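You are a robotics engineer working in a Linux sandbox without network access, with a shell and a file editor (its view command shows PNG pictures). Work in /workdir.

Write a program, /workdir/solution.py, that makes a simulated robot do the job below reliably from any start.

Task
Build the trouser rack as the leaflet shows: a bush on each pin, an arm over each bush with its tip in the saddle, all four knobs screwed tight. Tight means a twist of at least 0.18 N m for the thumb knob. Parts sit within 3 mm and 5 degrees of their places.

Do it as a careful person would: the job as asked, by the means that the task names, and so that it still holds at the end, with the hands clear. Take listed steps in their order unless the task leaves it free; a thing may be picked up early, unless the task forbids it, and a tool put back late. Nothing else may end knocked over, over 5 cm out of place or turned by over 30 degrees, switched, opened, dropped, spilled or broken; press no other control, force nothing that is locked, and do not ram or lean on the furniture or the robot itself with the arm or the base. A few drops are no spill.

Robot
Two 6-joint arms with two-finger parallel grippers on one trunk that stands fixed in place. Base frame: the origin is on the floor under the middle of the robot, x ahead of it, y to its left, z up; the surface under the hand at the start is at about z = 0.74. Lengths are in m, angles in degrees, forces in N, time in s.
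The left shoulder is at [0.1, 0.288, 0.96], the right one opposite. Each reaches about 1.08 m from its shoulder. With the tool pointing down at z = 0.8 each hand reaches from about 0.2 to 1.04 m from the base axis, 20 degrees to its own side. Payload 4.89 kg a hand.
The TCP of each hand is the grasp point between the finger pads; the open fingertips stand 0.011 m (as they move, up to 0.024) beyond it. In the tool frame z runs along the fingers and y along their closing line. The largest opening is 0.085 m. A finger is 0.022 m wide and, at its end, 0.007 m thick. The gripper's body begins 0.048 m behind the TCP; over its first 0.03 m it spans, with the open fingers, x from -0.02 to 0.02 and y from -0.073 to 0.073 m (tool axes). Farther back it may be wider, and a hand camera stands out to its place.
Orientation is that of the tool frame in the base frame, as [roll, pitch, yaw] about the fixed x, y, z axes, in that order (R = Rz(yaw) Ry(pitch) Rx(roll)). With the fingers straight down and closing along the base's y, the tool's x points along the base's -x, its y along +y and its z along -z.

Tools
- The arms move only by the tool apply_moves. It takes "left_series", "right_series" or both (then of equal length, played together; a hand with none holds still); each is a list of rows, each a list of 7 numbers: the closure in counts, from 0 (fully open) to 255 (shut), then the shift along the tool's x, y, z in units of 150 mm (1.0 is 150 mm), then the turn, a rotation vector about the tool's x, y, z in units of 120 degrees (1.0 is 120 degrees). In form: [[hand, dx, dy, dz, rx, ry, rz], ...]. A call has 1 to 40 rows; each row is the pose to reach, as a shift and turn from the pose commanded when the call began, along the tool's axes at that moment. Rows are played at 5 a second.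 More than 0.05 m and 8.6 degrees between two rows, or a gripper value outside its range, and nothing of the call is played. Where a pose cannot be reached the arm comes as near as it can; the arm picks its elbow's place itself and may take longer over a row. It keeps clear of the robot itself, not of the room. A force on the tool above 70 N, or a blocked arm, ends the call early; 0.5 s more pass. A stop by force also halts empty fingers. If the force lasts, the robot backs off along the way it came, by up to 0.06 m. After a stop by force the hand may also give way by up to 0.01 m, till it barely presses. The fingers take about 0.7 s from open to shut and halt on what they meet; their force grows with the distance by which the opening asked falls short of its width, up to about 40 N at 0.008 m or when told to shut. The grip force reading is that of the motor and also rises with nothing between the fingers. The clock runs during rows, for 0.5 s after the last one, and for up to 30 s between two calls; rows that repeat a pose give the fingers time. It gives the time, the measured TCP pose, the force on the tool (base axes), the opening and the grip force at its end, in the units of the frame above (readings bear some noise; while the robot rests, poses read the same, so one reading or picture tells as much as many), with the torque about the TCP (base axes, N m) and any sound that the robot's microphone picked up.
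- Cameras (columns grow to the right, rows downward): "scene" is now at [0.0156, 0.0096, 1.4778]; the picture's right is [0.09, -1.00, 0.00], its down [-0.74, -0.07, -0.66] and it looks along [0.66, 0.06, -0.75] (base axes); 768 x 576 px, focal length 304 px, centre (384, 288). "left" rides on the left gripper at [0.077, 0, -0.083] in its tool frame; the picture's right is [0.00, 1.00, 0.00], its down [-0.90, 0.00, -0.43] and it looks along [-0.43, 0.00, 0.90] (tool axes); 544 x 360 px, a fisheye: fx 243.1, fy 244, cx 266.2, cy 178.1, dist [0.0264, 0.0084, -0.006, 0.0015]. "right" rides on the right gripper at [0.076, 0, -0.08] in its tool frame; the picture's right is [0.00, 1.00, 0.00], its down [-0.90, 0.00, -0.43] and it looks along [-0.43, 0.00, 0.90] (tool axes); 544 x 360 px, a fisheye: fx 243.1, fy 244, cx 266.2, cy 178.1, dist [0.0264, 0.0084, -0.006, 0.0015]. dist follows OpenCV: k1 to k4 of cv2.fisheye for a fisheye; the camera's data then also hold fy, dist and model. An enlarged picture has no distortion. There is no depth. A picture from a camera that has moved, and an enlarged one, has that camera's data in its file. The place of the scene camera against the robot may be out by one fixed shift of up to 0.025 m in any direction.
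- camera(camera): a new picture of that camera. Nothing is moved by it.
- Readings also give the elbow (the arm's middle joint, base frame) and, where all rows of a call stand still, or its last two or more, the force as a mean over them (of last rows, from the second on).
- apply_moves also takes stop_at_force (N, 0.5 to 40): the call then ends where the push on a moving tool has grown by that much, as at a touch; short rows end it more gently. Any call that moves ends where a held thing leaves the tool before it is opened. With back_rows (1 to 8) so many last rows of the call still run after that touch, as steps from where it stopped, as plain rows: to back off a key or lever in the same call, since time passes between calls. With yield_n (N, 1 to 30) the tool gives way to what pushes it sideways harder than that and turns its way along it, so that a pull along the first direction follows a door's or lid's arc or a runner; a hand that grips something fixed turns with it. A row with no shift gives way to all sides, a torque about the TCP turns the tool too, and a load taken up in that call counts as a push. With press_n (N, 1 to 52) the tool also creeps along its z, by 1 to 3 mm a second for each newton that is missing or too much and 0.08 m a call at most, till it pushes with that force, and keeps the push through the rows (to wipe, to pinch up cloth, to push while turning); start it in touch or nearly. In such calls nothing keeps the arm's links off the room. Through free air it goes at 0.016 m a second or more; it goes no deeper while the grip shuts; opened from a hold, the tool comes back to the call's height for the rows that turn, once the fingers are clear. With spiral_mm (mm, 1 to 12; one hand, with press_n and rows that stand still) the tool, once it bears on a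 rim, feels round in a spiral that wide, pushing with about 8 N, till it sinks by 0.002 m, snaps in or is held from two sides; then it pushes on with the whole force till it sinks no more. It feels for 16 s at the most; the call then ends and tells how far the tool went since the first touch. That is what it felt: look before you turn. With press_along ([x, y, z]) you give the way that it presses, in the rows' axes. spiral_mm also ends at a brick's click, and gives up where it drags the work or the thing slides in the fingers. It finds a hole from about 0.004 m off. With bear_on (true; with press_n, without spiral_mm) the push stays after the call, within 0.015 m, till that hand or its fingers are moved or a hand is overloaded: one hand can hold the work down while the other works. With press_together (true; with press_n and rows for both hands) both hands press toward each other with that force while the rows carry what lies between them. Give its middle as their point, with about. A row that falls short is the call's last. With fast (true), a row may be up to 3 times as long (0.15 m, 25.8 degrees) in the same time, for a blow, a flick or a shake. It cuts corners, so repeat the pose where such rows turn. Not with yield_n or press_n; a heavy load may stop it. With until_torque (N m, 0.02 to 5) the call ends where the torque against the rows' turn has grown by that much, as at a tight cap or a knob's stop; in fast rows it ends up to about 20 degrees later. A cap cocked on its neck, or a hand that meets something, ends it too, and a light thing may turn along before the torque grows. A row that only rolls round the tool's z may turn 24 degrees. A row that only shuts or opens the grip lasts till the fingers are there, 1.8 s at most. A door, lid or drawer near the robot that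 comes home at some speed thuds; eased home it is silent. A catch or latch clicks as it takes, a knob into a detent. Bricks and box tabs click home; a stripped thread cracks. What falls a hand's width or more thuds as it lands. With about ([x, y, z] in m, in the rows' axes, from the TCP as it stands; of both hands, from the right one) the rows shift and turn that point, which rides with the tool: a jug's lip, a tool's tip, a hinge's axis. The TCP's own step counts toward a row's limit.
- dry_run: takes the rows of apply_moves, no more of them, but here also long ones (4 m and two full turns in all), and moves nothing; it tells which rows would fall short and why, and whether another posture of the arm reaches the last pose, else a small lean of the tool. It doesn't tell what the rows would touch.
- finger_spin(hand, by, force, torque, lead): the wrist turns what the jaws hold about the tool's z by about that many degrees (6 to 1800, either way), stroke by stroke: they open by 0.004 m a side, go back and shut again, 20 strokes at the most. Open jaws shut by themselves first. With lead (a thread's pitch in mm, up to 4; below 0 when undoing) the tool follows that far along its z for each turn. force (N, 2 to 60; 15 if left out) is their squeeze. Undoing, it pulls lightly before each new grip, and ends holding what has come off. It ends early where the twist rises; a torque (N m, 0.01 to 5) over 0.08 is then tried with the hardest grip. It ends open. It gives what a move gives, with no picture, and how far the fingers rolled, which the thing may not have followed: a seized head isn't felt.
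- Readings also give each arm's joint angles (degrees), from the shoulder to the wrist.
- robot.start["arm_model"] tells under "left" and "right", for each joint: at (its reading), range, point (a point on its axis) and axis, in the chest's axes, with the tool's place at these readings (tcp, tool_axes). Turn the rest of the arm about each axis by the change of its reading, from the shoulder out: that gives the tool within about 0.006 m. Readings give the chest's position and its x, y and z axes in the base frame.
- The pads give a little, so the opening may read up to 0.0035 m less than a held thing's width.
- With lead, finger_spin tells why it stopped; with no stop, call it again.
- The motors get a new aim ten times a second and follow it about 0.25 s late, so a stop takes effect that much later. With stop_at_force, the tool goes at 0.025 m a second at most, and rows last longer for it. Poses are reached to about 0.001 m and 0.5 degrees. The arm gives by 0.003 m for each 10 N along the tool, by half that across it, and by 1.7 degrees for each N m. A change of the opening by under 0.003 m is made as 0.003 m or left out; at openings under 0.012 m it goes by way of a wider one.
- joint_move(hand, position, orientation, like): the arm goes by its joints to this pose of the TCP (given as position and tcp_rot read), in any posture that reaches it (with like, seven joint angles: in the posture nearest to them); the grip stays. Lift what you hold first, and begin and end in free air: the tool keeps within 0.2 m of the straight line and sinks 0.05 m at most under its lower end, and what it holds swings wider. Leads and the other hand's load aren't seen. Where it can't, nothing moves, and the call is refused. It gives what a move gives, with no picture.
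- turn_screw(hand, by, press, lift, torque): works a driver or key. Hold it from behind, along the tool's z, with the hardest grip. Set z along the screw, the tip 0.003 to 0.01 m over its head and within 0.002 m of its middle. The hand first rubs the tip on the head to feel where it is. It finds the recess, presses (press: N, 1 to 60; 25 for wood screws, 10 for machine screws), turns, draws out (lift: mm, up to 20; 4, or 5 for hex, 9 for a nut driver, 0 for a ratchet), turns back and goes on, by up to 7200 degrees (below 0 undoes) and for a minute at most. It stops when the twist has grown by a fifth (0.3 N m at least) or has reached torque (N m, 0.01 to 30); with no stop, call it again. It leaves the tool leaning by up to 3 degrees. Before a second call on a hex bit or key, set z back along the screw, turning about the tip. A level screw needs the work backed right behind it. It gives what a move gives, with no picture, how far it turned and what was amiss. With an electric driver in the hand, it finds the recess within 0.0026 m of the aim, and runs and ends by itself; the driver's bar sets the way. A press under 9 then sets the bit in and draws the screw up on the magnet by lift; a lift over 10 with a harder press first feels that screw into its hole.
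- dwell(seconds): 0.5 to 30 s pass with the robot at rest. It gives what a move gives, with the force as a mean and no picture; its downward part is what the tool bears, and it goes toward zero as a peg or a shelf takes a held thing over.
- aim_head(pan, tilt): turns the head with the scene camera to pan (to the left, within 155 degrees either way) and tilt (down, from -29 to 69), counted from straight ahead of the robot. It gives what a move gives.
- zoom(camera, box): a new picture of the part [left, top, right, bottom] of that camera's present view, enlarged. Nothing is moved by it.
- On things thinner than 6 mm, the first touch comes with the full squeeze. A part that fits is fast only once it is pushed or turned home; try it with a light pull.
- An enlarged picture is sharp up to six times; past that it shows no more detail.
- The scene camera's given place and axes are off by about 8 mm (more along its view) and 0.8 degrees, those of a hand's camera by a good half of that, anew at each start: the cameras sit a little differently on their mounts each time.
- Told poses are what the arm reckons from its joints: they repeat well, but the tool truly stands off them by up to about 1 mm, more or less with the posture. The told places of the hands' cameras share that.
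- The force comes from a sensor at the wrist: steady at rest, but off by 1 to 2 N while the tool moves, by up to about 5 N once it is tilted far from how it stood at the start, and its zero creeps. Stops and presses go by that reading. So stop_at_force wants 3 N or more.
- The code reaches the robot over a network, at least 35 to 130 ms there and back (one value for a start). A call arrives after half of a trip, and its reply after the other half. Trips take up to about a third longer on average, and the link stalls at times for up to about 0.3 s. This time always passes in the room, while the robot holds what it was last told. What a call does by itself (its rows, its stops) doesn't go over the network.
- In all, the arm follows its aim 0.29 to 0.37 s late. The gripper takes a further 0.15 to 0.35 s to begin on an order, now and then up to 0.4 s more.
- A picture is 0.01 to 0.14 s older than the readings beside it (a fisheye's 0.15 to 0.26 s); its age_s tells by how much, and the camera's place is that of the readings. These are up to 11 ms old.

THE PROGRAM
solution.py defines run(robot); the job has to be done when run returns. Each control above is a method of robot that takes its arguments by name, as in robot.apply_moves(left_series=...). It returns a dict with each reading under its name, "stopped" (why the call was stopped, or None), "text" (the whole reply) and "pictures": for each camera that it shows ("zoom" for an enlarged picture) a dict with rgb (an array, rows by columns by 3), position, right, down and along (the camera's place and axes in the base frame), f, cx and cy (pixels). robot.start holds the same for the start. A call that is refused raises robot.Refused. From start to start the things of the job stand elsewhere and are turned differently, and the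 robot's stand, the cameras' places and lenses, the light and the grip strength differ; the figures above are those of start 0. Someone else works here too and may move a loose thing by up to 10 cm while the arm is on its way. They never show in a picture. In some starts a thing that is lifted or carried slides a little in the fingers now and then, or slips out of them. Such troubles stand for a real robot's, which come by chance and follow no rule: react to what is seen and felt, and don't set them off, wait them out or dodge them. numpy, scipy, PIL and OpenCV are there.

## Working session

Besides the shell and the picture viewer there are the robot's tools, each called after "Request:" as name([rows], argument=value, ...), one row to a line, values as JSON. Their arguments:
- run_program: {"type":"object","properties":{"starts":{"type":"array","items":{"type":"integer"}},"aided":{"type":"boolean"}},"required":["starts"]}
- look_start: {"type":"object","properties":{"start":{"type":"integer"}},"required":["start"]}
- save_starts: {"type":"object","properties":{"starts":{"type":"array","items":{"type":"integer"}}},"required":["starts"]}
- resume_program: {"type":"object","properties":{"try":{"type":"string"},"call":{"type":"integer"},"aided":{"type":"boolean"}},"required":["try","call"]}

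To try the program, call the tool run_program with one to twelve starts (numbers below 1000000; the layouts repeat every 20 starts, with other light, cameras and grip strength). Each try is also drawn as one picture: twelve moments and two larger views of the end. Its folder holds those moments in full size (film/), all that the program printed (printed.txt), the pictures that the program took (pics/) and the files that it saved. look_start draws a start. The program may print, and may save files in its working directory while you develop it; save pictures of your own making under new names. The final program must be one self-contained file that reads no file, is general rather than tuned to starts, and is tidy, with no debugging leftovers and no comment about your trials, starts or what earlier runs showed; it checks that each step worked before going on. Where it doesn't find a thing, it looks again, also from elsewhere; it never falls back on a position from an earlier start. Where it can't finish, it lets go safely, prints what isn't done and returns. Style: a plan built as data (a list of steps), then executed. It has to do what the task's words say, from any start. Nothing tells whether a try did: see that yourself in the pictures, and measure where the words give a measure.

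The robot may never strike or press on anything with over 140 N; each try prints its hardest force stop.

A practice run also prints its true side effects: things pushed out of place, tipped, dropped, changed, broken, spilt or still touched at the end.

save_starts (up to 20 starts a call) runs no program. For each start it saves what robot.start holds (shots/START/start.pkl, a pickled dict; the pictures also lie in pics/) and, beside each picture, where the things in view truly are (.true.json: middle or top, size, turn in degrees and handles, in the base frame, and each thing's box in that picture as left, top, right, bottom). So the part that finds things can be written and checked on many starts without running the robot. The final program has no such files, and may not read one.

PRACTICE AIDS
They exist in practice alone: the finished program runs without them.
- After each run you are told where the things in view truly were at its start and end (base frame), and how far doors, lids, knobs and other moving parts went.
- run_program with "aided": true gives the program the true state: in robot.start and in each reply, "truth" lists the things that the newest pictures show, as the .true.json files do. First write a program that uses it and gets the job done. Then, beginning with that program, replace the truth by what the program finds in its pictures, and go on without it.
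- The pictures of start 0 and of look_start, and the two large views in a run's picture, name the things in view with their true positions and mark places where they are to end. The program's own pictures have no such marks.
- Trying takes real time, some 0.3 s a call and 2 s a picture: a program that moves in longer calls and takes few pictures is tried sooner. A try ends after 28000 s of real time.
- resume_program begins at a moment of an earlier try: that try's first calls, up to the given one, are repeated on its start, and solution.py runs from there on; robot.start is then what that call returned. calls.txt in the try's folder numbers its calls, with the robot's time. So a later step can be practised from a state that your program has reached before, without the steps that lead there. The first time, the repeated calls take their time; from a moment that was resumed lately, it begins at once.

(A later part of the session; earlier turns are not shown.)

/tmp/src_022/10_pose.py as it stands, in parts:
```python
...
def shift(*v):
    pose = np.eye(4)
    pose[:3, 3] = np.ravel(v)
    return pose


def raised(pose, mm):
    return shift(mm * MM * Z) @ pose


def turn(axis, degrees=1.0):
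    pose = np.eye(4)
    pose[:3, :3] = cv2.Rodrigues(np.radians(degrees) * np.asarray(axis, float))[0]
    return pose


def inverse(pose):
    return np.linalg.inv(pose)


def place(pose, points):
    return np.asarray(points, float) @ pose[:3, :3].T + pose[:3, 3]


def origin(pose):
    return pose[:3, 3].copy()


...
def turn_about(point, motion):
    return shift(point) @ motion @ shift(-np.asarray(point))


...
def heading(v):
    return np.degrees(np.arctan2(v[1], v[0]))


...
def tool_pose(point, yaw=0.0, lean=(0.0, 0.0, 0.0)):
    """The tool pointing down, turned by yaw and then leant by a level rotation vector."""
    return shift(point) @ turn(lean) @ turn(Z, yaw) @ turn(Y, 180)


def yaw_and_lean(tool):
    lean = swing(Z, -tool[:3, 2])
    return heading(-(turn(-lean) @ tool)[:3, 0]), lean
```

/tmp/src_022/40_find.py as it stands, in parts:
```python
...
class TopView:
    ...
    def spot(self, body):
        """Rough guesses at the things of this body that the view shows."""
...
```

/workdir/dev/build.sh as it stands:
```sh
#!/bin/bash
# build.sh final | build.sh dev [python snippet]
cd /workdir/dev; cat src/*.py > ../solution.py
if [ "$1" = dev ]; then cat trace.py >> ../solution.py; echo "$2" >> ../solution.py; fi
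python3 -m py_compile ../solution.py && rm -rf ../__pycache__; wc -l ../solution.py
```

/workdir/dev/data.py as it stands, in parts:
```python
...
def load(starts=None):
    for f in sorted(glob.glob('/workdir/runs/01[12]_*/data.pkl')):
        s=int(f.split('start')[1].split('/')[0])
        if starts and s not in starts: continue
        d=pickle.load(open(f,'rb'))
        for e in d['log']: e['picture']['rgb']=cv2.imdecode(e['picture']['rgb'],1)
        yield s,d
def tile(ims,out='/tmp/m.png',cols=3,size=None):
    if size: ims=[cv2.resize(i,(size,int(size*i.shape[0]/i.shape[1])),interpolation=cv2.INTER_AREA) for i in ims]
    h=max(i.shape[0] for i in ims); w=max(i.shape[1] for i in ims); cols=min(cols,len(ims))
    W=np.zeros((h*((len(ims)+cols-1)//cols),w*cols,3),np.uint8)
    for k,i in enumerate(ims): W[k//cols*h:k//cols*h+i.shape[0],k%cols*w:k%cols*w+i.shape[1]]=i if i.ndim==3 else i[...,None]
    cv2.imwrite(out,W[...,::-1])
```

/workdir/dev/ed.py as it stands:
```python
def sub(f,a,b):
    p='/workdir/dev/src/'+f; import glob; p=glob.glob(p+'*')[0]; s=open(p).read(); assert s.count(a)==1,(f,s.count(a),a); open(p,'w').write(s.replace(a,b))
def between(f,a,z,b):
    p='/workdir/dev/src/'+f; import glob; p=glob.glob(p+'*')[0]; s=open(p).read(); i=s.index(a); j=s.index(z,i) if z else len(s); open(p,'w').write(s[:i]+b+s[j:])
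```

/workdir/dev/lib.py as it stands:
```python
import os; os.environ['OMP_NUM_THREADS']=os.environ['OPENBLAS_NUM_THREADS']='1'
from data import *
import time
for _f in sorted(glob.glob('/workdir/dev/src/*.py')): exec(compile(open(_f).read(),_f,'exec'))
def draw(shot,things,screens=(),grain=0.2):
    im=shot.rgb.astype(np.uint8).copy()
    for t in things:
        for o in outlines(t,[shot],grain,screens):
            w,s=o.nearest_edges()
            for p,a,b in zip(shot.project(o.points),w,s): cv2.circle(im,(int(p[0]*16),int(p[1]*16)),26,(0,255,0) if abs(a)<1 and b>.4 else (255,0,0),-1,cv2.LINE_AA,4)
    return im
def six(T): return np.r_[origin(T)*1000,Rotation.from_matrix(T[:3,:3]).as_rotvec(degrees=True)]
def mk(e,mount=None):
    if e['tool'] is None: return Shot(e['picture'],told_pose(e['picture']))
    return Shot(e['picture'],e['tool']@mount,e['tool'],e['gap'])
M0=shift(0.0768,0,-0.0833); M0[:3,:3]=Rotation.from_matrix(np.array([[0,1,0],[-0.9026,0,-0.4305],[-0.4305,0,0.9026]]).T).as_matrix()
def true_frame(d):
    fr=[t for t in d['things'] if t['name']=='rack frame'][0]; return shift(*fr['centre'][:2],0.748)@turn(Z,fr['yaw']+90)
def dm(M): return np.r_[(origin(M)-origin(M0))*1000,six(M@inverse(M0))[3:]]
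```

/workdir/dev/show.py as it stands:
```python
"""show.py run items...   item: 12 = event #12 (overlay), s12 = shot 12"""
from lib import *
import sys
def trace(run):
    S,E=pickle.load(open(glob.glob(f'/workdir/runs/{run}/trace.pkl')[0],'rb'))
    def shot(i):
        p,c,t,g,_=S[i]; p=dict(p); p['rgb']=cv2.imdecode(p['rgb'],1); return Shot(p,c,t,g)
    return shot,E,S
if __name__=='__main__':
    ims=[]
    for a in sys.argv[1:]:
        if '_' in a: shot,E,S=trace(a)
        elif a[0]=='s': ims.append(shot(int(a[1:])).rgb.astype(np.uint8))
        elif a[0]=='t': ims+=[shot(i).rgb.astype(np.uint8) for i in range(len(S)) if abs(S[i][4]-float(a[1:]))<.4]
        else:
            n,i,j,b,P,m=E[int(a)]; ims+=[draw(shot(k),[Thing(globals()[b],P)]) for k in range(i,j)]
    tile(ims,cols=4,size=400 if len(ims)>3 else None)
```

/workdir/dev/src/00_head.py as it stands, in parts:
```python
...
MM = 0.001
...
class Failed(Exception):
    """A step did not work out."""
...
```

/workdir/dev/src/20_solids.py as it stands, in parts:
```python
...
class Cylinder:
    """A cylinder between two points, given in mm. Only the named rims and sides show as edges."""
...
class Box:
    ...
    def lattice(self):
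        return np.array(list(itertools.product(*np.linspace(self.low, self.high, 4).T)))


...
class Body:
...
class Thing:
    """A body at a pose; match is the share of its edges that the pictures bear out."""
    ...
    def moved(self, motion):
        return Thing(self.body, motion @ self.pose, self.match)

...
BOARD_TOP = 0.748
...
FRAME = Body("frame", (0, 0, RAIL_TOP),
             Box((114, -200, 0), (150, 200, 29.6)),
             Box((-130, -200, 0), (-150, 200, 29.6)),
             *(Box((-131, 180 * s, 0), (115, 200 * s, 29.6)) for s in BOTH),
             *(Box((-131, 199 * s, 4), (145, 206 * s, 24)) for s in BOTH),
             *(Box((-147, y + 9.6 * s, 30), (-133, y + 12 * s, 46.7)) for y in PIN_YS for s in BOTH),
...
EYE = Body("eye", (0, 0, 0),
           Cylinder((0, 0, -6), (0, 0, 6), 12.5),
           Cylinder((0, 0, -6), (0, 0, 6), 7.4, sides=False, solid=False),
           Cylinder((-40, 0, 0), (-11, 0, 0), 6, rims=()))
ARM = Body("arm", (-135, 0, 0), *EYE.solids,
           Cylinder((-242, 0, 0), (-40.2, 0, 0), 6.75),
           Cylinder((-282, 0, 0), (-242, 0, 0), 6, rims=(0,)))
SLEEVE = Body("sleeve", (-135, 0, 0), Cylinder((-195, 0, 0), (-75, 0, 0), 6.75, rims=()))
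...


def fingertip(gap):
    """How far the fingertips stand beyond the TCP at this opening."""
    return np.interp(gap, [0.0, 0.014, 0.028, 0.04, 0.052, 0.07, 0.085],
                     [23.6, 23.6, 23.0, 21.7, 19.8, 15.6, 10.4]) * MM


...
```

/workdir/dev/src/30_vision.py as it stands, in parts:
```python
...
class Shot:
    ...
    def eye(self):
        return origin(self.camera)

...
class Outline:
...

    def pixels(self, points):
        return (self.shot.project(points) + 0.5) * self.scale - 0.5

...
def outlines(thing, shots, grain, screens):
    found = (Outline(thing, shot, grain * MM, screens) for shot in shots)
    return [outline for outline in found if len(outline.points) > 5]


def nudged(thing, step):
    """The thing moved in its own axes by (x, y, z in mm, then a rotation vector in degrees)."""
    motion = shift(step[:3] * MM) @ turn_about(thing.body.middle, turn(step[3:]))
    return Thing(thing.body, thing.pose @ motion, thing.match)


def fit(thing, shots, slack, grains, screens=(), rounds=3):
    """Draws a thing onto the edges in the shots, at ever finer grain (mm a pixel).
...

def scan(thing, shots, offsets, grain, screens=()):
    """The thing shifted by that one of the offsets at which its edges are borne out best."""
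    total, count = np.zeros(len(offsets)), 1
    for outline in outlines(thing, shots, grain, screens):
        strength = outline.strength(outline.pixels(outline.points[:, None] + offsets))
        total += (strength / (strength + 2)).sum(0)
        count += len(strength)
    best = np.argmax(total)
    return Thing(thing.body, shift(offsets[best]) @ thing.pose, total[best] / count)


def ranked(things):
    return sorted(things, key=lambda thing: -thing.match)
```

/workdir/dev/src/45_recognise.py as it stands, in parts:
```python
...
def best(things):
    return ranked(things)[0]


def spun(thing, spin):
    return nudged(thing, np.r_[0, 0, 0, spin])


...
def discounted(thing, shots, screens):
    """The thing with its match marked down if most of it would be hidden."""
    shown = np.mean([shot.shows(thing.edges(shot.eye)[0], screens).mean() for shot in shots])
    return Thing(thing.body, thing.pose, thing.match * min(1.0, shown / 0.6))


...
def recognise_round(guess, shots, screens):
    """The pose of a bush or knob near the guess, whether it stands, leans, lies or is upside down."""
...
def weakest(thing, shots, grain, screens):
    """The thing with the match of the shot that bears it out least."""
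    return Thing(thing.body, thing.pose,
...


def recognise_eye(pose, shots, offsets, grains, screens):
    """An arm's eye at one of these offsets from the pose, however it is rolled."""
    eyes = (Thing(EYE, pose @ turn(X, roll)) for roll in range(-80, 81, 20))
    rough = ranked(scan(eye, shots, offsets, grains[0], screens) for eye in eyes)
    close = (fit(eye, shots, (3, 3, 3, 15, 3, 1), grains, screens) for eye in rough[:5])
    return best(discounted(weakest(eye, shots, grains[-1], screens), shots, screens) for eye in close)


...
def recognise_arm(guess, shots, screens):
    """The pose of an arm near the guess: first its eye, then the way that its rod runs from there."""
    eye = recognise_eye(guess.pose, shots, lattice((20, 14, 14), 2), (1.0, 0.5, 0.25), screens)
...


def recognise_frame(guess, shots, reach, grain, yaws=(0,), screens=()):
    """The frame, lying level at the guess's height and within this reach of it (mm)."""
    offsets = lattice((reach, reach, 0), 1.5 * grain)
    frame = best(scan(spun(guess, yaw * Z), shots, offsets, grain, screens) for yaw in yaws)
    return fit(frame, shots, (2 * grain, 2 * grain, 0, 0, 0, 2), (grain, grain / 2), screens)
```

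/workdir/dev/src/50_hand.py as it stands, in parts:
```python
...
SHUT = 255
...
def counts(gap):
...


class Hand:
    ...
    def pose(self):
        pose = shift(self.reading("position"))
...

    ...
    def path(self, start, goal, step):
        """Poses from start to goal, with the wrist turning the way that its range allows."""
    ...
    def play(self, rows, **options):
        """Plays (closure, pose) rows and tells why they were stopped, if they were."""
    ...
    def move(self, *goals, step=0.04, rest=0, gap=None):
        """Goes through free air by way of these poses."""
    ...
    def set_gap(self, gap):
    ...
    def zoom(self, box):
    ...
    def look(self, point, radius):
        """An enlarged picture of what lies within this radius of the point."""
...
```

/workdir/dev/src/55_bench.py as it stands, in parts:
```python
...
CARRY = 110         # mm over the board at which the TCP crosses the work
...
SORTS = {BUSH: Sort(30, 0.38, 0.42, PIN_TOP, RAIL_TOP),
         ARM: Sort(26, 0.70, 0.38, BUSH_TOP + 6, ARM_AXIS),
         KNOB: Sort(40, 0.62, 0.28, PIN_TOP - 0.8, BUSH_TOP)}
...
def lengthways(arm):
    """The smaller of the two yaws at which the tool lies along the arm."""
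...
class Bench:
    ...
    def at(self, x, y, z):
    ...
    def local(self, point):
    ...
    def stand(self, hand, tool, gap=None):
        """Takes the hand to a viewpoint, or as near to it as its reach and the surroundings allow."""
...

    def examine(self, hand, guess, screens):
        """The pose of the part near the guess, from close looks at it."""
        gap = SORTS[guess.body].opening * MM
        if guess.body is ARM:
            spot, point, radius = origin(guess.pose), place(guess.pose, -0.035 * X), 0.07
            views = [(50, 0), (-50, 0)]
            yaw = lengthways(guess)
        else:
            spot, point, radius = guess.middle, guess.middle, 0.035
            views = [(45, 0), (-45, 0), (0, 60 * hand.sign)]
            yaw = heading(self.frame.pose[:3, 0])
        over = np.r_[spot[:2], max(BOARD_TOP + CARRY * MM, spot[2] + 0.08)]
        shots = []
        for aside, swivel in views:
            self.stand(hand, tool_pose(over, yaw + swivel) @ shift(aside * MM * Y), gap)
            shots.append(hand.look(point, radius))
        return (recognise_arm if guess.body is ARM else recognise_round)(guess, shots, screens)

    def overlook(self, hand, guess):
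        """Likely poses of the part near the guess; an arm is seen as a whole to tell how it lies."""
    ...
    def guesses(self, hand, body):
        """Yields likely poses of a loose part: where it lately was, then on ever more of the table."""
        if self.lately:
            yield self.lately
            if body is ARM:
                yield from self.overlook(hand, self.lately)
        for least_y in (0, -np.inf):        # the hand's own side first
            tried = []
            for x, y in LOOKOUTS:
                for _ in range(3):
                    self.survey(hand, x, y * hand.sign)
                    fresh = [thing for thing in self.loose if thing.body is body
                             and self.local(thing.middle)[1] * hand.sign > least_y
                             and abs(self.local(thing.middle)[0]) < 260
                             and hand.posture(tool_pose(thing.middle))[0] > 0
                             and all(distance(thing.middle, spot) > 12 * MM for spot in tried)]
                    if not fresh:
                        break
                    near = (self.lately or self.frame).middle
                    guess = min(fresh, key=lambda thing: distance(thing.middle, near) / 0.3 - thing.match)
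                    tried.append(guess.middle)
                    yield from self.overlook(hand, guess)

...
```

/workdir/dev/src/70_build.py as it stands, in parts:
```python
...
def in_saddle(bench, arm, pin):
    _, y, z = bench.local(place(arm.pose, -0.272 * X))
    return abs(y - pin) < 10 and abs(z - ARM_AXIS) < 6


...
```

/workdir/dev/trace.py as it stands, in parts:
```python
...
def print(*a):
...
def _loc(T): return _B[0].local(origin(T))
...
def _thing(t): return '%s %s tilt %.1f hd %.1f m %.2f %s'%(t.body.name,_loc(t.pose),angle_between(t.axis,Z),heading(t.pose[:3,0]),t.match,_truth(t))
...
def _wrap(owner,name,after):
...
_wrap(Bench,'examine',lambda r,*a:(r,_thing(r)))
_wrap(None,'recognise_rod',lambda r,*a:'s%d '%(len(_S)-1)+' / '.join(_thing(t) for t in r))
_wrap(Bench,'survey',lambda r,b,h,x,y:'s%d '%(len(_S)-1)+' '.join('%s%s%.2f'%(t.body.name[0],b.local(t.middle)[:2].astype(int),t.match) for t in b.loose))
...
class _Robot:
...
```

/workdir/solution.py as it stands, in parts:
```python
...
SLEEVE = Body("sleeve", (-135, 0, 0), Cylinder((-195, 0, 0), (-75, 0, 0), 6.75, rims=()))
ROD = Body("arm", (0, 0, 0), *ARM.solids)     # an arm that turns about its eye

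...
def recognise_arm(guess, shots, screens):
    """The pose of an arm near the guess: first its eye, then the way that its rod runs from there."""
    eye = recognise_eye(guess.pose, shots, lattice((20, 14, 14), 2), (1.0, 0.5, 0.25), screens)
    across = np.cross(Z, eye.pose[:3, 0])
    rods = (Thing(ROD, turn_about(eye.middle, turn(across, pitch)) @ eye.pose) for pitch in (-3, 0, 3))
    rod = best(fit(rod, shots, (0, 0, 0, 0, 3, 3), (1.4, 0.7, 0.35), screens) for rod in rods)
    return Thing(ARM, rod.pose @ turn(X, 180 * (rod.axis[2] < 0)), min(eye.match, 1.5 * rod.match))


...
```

View /tmp/m.png

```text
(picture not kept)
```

```bash
cd /workdir/dev
python3 - <<'E'
from ed import *
sub('20','''ROD = Body("arm", (0, 0, 0), *ARM.solids)     # an arm that turns about its eye''','''ROD = Body("rod", (0, 0, 0), Cylinder((-242, 0, 0), (-42, 0, 0), 6.75, rims=()))    # it turns about the eye''')
between('45','    across = np.cross(Z, eye.pose[:3, 0])','def recognise_frame(','''    across, still = np.cross(Z, eye.pose[:3, 0]), np.zeros((1, 3))
    poses = (turn_about(eye.middle, turn(Z, yaw) @ turn(across, pitch)) @ eye.pose
             for pitch in range(-6, 7, 3) for yaw in np.arange(-14, 14.1, 0.7))
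    rough = ranked(scan(Thing(ROD, pose), shots, still, 1.4) for pose in poses)
    rod = best(fit(rod, shots, (0, 0, 0, 0, 3, 3), (1.4, 0.7, 0.35), screens) for rod in rough[:6])
    return Thing(ARM, rod.pose @ turn(X, 180 * (rod.axis[2] < 0)), min(eye.match, rod.match))


''')
E
cat > /tmp/t.py <<'E'
import sys; sys.path.insert(0,'/workdir/dev')
from show import *
run='026_start101'; shot,E,S=trace(run); ST=pickle.load(open(f'/workdir/runs/{run}/state.pkl','rb')); F=Thing(FRAME,np.array(ST[min(ST)]['frame']))
loc=lambda p:(place(inverse(F.pose),p)/MM).round(0)
for n in (0,2,3,6,9,16,18,23,25,26):
    name,i,j,b,P,m=E[n]; t=time.time(); r=recognise_arm(Thing(ARM,P),[shot(x) for x in range(i,j)],[F]); print(n,'%.2f>%.2f hd %.1f>%.1f'%(m,r.match,heading(P[:3,0]),heading(r.pose[:3,0])),((r.middle-Thing(ARM,P).middle)/MM).round(1),round(time.time()-t,1))
shots=[shot(36),shot(37)]; guess=Thing(ARM,F.pose@shift(.132,.195,.006)); screens=[F]
level = Thing(SLEEVE, shift(*guess.middle[:2], BOARD_TOP + 0.026) @ turn(Z, heading(guess.pose[:3, 0]))@ shift(-SLEEVE.middle))
band = lattice((0, 5, 10), 1) * [1, 1.2, 3] @ level.pose[:3, :3].T
turns = list(itertools.product((-5, 0, 5), np.arange(-12, 12.1, 1.5)))
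for aside in range(-39,40,13):
    r=best(scan(nudged(level, np.r_[0, aside, 0, 0, pitch, yaw]), shots, band, 1.4) for pitch, yaw in turns); f=fit(r, shots, (0, 2, 4, 0, 4, 2), (1.4, 0.7))
    e=recognise_eye(f.pose, shots, lattice((70, 1, 0), 1) @ f.pose[:3, :3].T,(1.0, 0.7), screens)
    print(aside,loc(r.middle),round(r.match,2),loc(f.middle),round(heading(f.pose[:3,0]),1),round(f.match,2),loc(e.middle),round(e.match,2))
E
python3 /tmp/t.py
```

```text
0 0.65>0.37 hd 0.0>-0.0 [ 0.   0.1 -0.5] 1.2
2 0.81>0.41 hd -2.2>-2.2 [-0.  -0.1 -0.6] 1.1
3 0.70>0.45 hd -1.0>7.3 [  1.1 -19.5   0.4] 1.2
6 0.67>0.51 hd 0.9>11.1 [  2.6 -23.9   3.7] 1.1
9 0.68>0.41 hd -0.4>-9.4 [ 1.8 21.1  0.4] 1.2
16 0.68>0.67 hd 0.0>0.0 [ 0. -0.  0.] 1.1
18 0.69>0.49 hd 22.8>13.9 [ -6.9  19.9 -29.3] 1.1
23 0.74>0.74 hd 4.7>4.7 [-0.   0.   0.3] 1.1
25 0.69>0.69 hd 0.1>0.1 [0.  0.1 0.2] 1.2
26 0.69>0.51 hd 0.4>1.0 [ 0.1 -1.2 -6.1] 1.0
-39 [ -3. 162.  -4.] 0.23 [ -3. 162.  -7.] -4.0 0.13 [ 63. 157.  -3.] 0.05
-26 [ -3. 175.   5.] 0.47 [ -3. 175.   5.] 0.2 0.52 [ 59. 183.   2.] 0.07
-13 [ -3. 188.   8.] 0.65 [ -3. 189.   7.] 0.6 0.71 [ 61. 188.   7.] 0.04
0 [ -3. 189.   5.] 0.66 [ -3. 189.   7.] 0.6 0.71 [ 61. 188.   6.] 0.04
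13 [ -3. 204.   2.] 0.59 [ -3. 203.   5.] 1.0 0.69 [114. 202.  -5.] 0.12
26 [ -3. 216.   8.] 0.34 [ -3. 217.   8.] 0.3 0.35 [181. 212.  13.] 0.16
39 [ -3. 229.  -4.] 0.18 [ -3. 229.  -6.] -4.1 0.07 [171. 218.   6.] 0.16
```

```bash
cd /workdir/dev
python3 - <<'E'
from ed import *
between('20','SLEEVE = Body(','def fingertip(','''ROD = Body("rod", (0, 0, 0), *ARM.solids[2:])     # the rest of an arm, which turns about the eye


''')
between('30','def scan(','def ranked(','''def support(thing, shots, grain, screens, move):
    """How well the shots bear out the thing's edges at each of the places that move takes points to."""
    total, count = np.zeros(1), 1
    for outline in outlines(thing, shots, grain, screens):
        outline.thin_out()
        strength = outline.strength(outline.pixels(move(outline.points)))
        total, count = total + (strength / (strength + 2)).sum(0), count + len(strength)
    return total / count


def scan(thing, shots, offsets, grain, screens=()):
    """The thing shifted by that one of the offsets at which its edges are borne out best."""
    scores = support(thing, shots, grain, screens, lambda points: points[:, None] + offsets)
    return Thing(thing.body, shift(offsets[scores.argmax()]) @ thing.pose, scores.max())


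def swivel(thing, shots, turns, grain):
    """The thing turned about its middle by the best of these rotation vectors."""
    matrices = Rotation.from_rotvec(turns, degrees=True).as_matrix()
    scores = support(thing, shots, grain, (),
                     lambda points: thing.middle + np.einsum("nij,pj->pni", matrices, points - thing.middle))
    return thing.moved(turn_about(thing.middle, turn(turns[scores.argmax()])))


''')
sub('30','''    def pixels(self, points):
        return (self.shot''','''    def thin_out(self):
        """Keeps about one point for every two pixels of edge."""
        keep = np.unique((self.pixels(self.points) / 2.5).round(), axis=0, return_index=True)[1]
        self.points, self.normals, self.doubled = self.points[keep], self.normals[keep], self.doubled[keep]

    def pixels(self, points):
        return (self.shot''')
between('45','def recognise_eye(','def recognise_frame(','''def recognise_eye(rough, shots, grains, screens):
    close = (fit(eye, shots, (3, 3, 3, 15, 5, 3), grains, screens) for eye in rough)
    return best(discounted(weakest(eye, shots, grains[-1], screens), shots, screens) for eye in close)


def eye_near(guess, shots, screens):
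    """The likeliest eye that wide views show near either end of the guess, however it is rolled."""
    rough = []
    for end in (0, 180):
        level = shift(*guess.middle[:2], BOARD_TOP + 0.026) @ turn(Z, heading(guess.pose[:3, 0]) + end)
        offsets = lattice((60, 40, 15), 2.5) * [1, 1, 2] @ level[:3, :3].T
        eyes = (Thing(EYE, level @ shift(-ARM.middle) @ turn(X, roll)) for roll in range(-60, 91, 30))
        rough += ranked(scan(eye, shots, offsets, 1.4) for eye in eyes)[:4]
    return recognise_eye(rough, shots, (1.0, 0.5), screens)


def recognise_arm(eye, wide, close, screens):
    """The pose of an arm: its eye from the close shots, and the way that its rod runs from all of them."""
    rough = (scan(spun(eye, roll * X), close, lattice((8, 8, 8), 2), 1.0) for roll in (-20, 0, 20))
    eye = recognise_eye(rough, close, (1.0, 0.5, 0.25), screens)
    across = np.cross(Z, eye.pose[:3, 0])
    turns = [yaw * Z + pitch * across for yaw in np.arange(-21, 21, 0.3) for pitch in range(-10, 11)]
    rod = swivel(Thing(ROD, eye.pose), wide + close, turns, 1.4)
    rod = fit(rod, wide + close, (0, 0, 0, 0, 2, 1), (1.0, 0.5), screens)
    return Thing(ARM, rod.pose @ turn(X, 180 * (rod.axis[2] < 0)), min(eye.match, 1.5 * rod.match))


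''')
between('55','    def examine(self','        for least_y in (0','''    def looks(self, hand, spot, yaw, views, gap, point, radius):
        """Enlarged pictures of the point from (mm aside, degrees of turn) viewpoints close over the spot."""
        over, shots = np.r_[spot[:2], max(BOARD_TOP + CARRY * MM, spot[2] + 0.08)], []
        for aside, degrees in views:
            self.stand(hand, tool_pose(over, yaw + degrees) @ shift(aside * MM * Y), gap)
            shots.append(hand.look(point, radius))
        return shots

    def examine(self, hand, guess, screens):
        """The pose of the part near the guess, from close looks at it; an arm is first seen as a whole."""
        gap = SORTS[guess.body].opening * MM
        if guess.body is not ARM:
            views = [(45, 0), (-45, 0), (0, 60 * hand.sign)]
            shots = self.looks(hand, guess.middle, heading(self.frame.pose[:3, 0]), views, gap, guess.middle, 0.035)
            return recognise_round(guess, shots, screens)
        over, wide = tool_pose(np.r_[guess.middle[:2], BOARD_TOP + 0.22], lengthways(guess)), []
        for aside in (0.055, -0.055):
            self.stand(hand, over @ shift(-0.015, aside, 0), gap=0.085)
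            wide.append(hand.zoom((115, 0, 417, 302)))
        eye = eye_near(guess, wide, screens)
        if eye.match < 0.25:
            return Thing(ARM, guess.pose)
        close = self.looks(hand, eye.middle, lengthways(eye), [(-50, 0), (50, 0)], gap, eye.middle, 0.05)
        return recognise_arm(eye, wide, close, screens)

    def guesses(self, hand, body):
        """Yields likely poses of a loose part: where it lately was, then on ever more of the table."""
        if self.lately:
            yield self.lately
''')
sub('55','yield from self.overlook(hand, guess)','yield guess')
sub('55','def looks(self, hand, spot, yaw, views, gap, point, radius):','def looks(self, hand, spot, radius, yaw, views, gap):')
sub('55','of the point from (mm aside, degrees of turn) viewpoints close over the spot','of a spot from (mm aside, degrees of turn) viewpoints close over it')
sub('55','shots.append(hand.look(point, radius))','shots.append(hand.look(spot, radius))')
sub('55','guess.middle, heading(self.frame.pose[:3, 0]), views, gap, guess.middle, 0.035)','guess.middle, 0.035, heading(self.frame.pose[:3, 0]), views, gap)')
sub('55','eye.middle, lengthways(eye), [(-50, 0), (50, 0)], gap, eye.middle, 0.05)','eye.middle, 0.05, lengthways(eye), [(-50, 0), (50, 0)], gap)')
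s=open('trace.py').read()
i=s.index("_wrap(None,'recognise_rod'"); j=s.index("\n",i)
s=s[:i]+"_wrap(None,'eye_near',lambda r,*a:'s%d '%(len(_S)-1)+_thing(r))"+s[j:]
open('trace.py','w').write(s)
E
cat > t_arm.py <<'E'
from show import *
run='026_start101'; shot,E,S=trace(run); ST=pickle.load(open(f'/workdir/runs/{run}/state.pkl','rb')); F=Thing(FRAME,np.array(ST[min(ST)]['frame']))
loc=lambda p:(place(inverse(F.pose),p)/MM).round(0); ims=[]
for s,y,e,a in ((2,313,0,4),(37,195,None,0),(40,381,13,-4),(49,105,16,8),(89,-315,26,0)):
    wide=[shot(s-1),shot(s)]; guess=spun(Thing(ARM,F.pose@shift(.112,y*MM,.006)),a*Z); t=time.time()
    eye=eye_near(guess,wide,[F]); t1=time.time(); close=[shot(x) for x in range(*E[e][1:3])] if e is not None else wide
    r=recognise_arm(eye,wide,close,[F]); print(s,loc(eye.middle),round(eye.match,2),round(heading(eye.pose[:3,0]),1),'|',loc(origin(r.pose)),loc(place(r.pose,-.272*X)),round(r.match,2),round(t1-t,1),round(time.time()-t1,1))
    ims.append(draw(wide[0],[r],grain=.5))
tile(ims[:4],cols=4,size=400)
E
python3 t_arm.py
```

```text
2 [134. 314.  15.] 0.59 4.7 | [135. 315.  15.] [-137.  318.   11.] 0.52 1.5 0.3
37 [134. 196.  37.] 0.65 -5.5 | [134. 196.  37.] [-138.  196.   37.] 0.65 1.5 0.3
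40 [134. 379.  15.] 0.54 -5.2 | [135. 380.  14.] [-137.  382.   19.] 0.54 1.5 0.3
49 [134. 104.  37.] 0.64 4.0 | [134. 105.  36.] [-138.  106.   36.] 0.64 1.5 0.3
89 [ 135. -316.   13.] 0.65 4.1 | [ 134. -315.   14.] [-137. -315.  -12.] 0.45 1.3 0.3
```

```bash
cd /workdir/dev; python3 - <<'E'
from ed import *
sub('45','''    turns = [yaw * Z + pitch * across for yaw in np.arange(-21, 21, 0.3) for pitch in range(-10, 11)]
''','''    rises = BOARD_TOP + np.arange(0, 0.06, 0.005) - place(eye.pose, TIP)[2]
    turns = [yaw * Z + np.degrees(rise / -TIP[0]) * across for yaw in np.arange(-24, 24, 0.3) for rise in rises]
''')
sub('20','''ROD = Body(''','''TIP = -0.272 * X        # where an arm lies in its saddle
ROD = Body(''')
sub('70','place(arm.pose, -0.272 * X)','place(arm.pose, TIP)')
E
cat > chaos.py <<'E'
# practice only: the program itself lets parts go on the way, to exercise the recovery code
PLAN=[s for s in PLAN if 'screw' not in s.title]
_rng=np.random.default_rng(); _done=set(); _real_put_on=put_on
def put_on(bench,h,pin):
    key=(h.held.body,pin)
    if key in _done or _rng.random()>.6: _done.add(key); return _real_put_on(bench,h,pin)
    _done.add(key); a=raised(h.aim,max(0,CARRY-bench.local(origin(h.aim))[2]))
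    b=tool_pose(origin(bench.at(77 if key[0] is ARM else 132,pin,CARRY)),0 if key[0] is ARM else yaw_and_lean(a)[0])
    P=h.path(h.aim,a,.025)+h.path(a,b,.025); n=_rng.integers(2,len(P)); g=counts(h.gap+.008)
    h.play([(SHUT if i<n-2 else g,p) for i,p in enumerate(P[:n+1])]); h.set_gap(.04); h.set_gap(0)
    raise Failed('LET FALL call %d at %s'%(_Robot.n,_loc(h.pose)))
E
./build.sh dev "$(cat chaos.py)"; python3 t_rec2.py | tr -d ' ' | cut -c1-200; sed -n 1,30p t_fr2.py
```

```text
1615 ../solution.py
4|0.68d1t0/0|0.67d1t0/0|0.78d1t0/0|0.79d1t0/0|||0.37d1t0/0|0.56d1t32/32|0.56d1t28/29|0.60d1t0/0
1|0.77d0t0/0|0.79d0t0/0|0.79d1t0/0|0.78d1t0/0|||0.56d2t0/0|0.60d1t28/28|0.55d1t0/0|0.56d1t0/0
13|0.78d2t30/30|0.79d0t0/0|0.79d1t0/0|0.77d1t0/0|||0.59d2t0/0|0.62d2t0/0|0.56d0t1/0|0.58d0t1/0
14|0.73d1t0/0|0.48d1t0/0|0.81d0t0/0|0.81d1t0/0|||0.54d1t0/0|0.54d0t0/0|0.62d1t0/0|0.63d1t0/0
17|0.76d1t0/0|0.83d1t33/33|0.81d1t31/31|0.80d0t0/0|||0.57d3t0/0|0.57d2t1/0|0.59d2t0/0|0.58d2t0/0
5|0.74d1t0/0|0.75d1t0/0|0.83d1t0/0|0.81d1t0/0|||0.54d1t0/0|0.57d2t0/0|0.61d1t0/0|0.59d1t0/0
7|0.70d1t31/32|0.72d1t30/30|0.79d1t30/30|0.82d1t28/28|||0.49d2t0/0|0.50d2t0/0|0.58d1t22/23|0.51d2t0/0
8|0.79d1t0/0|0.79d1t0/0|0.78d1t0/0|0.78d0t0/0|||0.57d2t0/0|0.59d3t0/0|0.53d1t33/33|0.57d1t0/0
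9|0.73d1t0/0|0.75d1t0/0|0.74d1t0/0|0.76d1t0/0|||0.54d2t0/0|0.55d2t0/0|0.56d0t0/0|0.56d1t0/0
from lib import *
import json
C=[(s,true_frame(d),mk([e for e in d['log'] if e['tag']=='scene'][0])) for s,d in load()]
f=sorted(glob.glob('../runs/019_start3/pics/*scene.json'))[1]; p=json.load(open(f)); p['rgb']=cv2.imread(f[:-4]+'png')[...,::-1]
C.append((3,shift(.525,.01,.748),Shot(p,told_pose(p))))
for s,F,sh in C:
    t0=time.time(); err=lambda f:'%s %.2f'%(six(inverse(F)@f.pose)[[0,1,5]].round(0),f.match)
    print(s,*[err(recognise_frame(Thing(FRAME,shift(.58,0,.748+dz)),[sh],250,5,range(-30,31,3))) for dz in (-.03,-.015,0,.015,.03)],'%.1f'%(time.time()-t0),sep=' | ')
```

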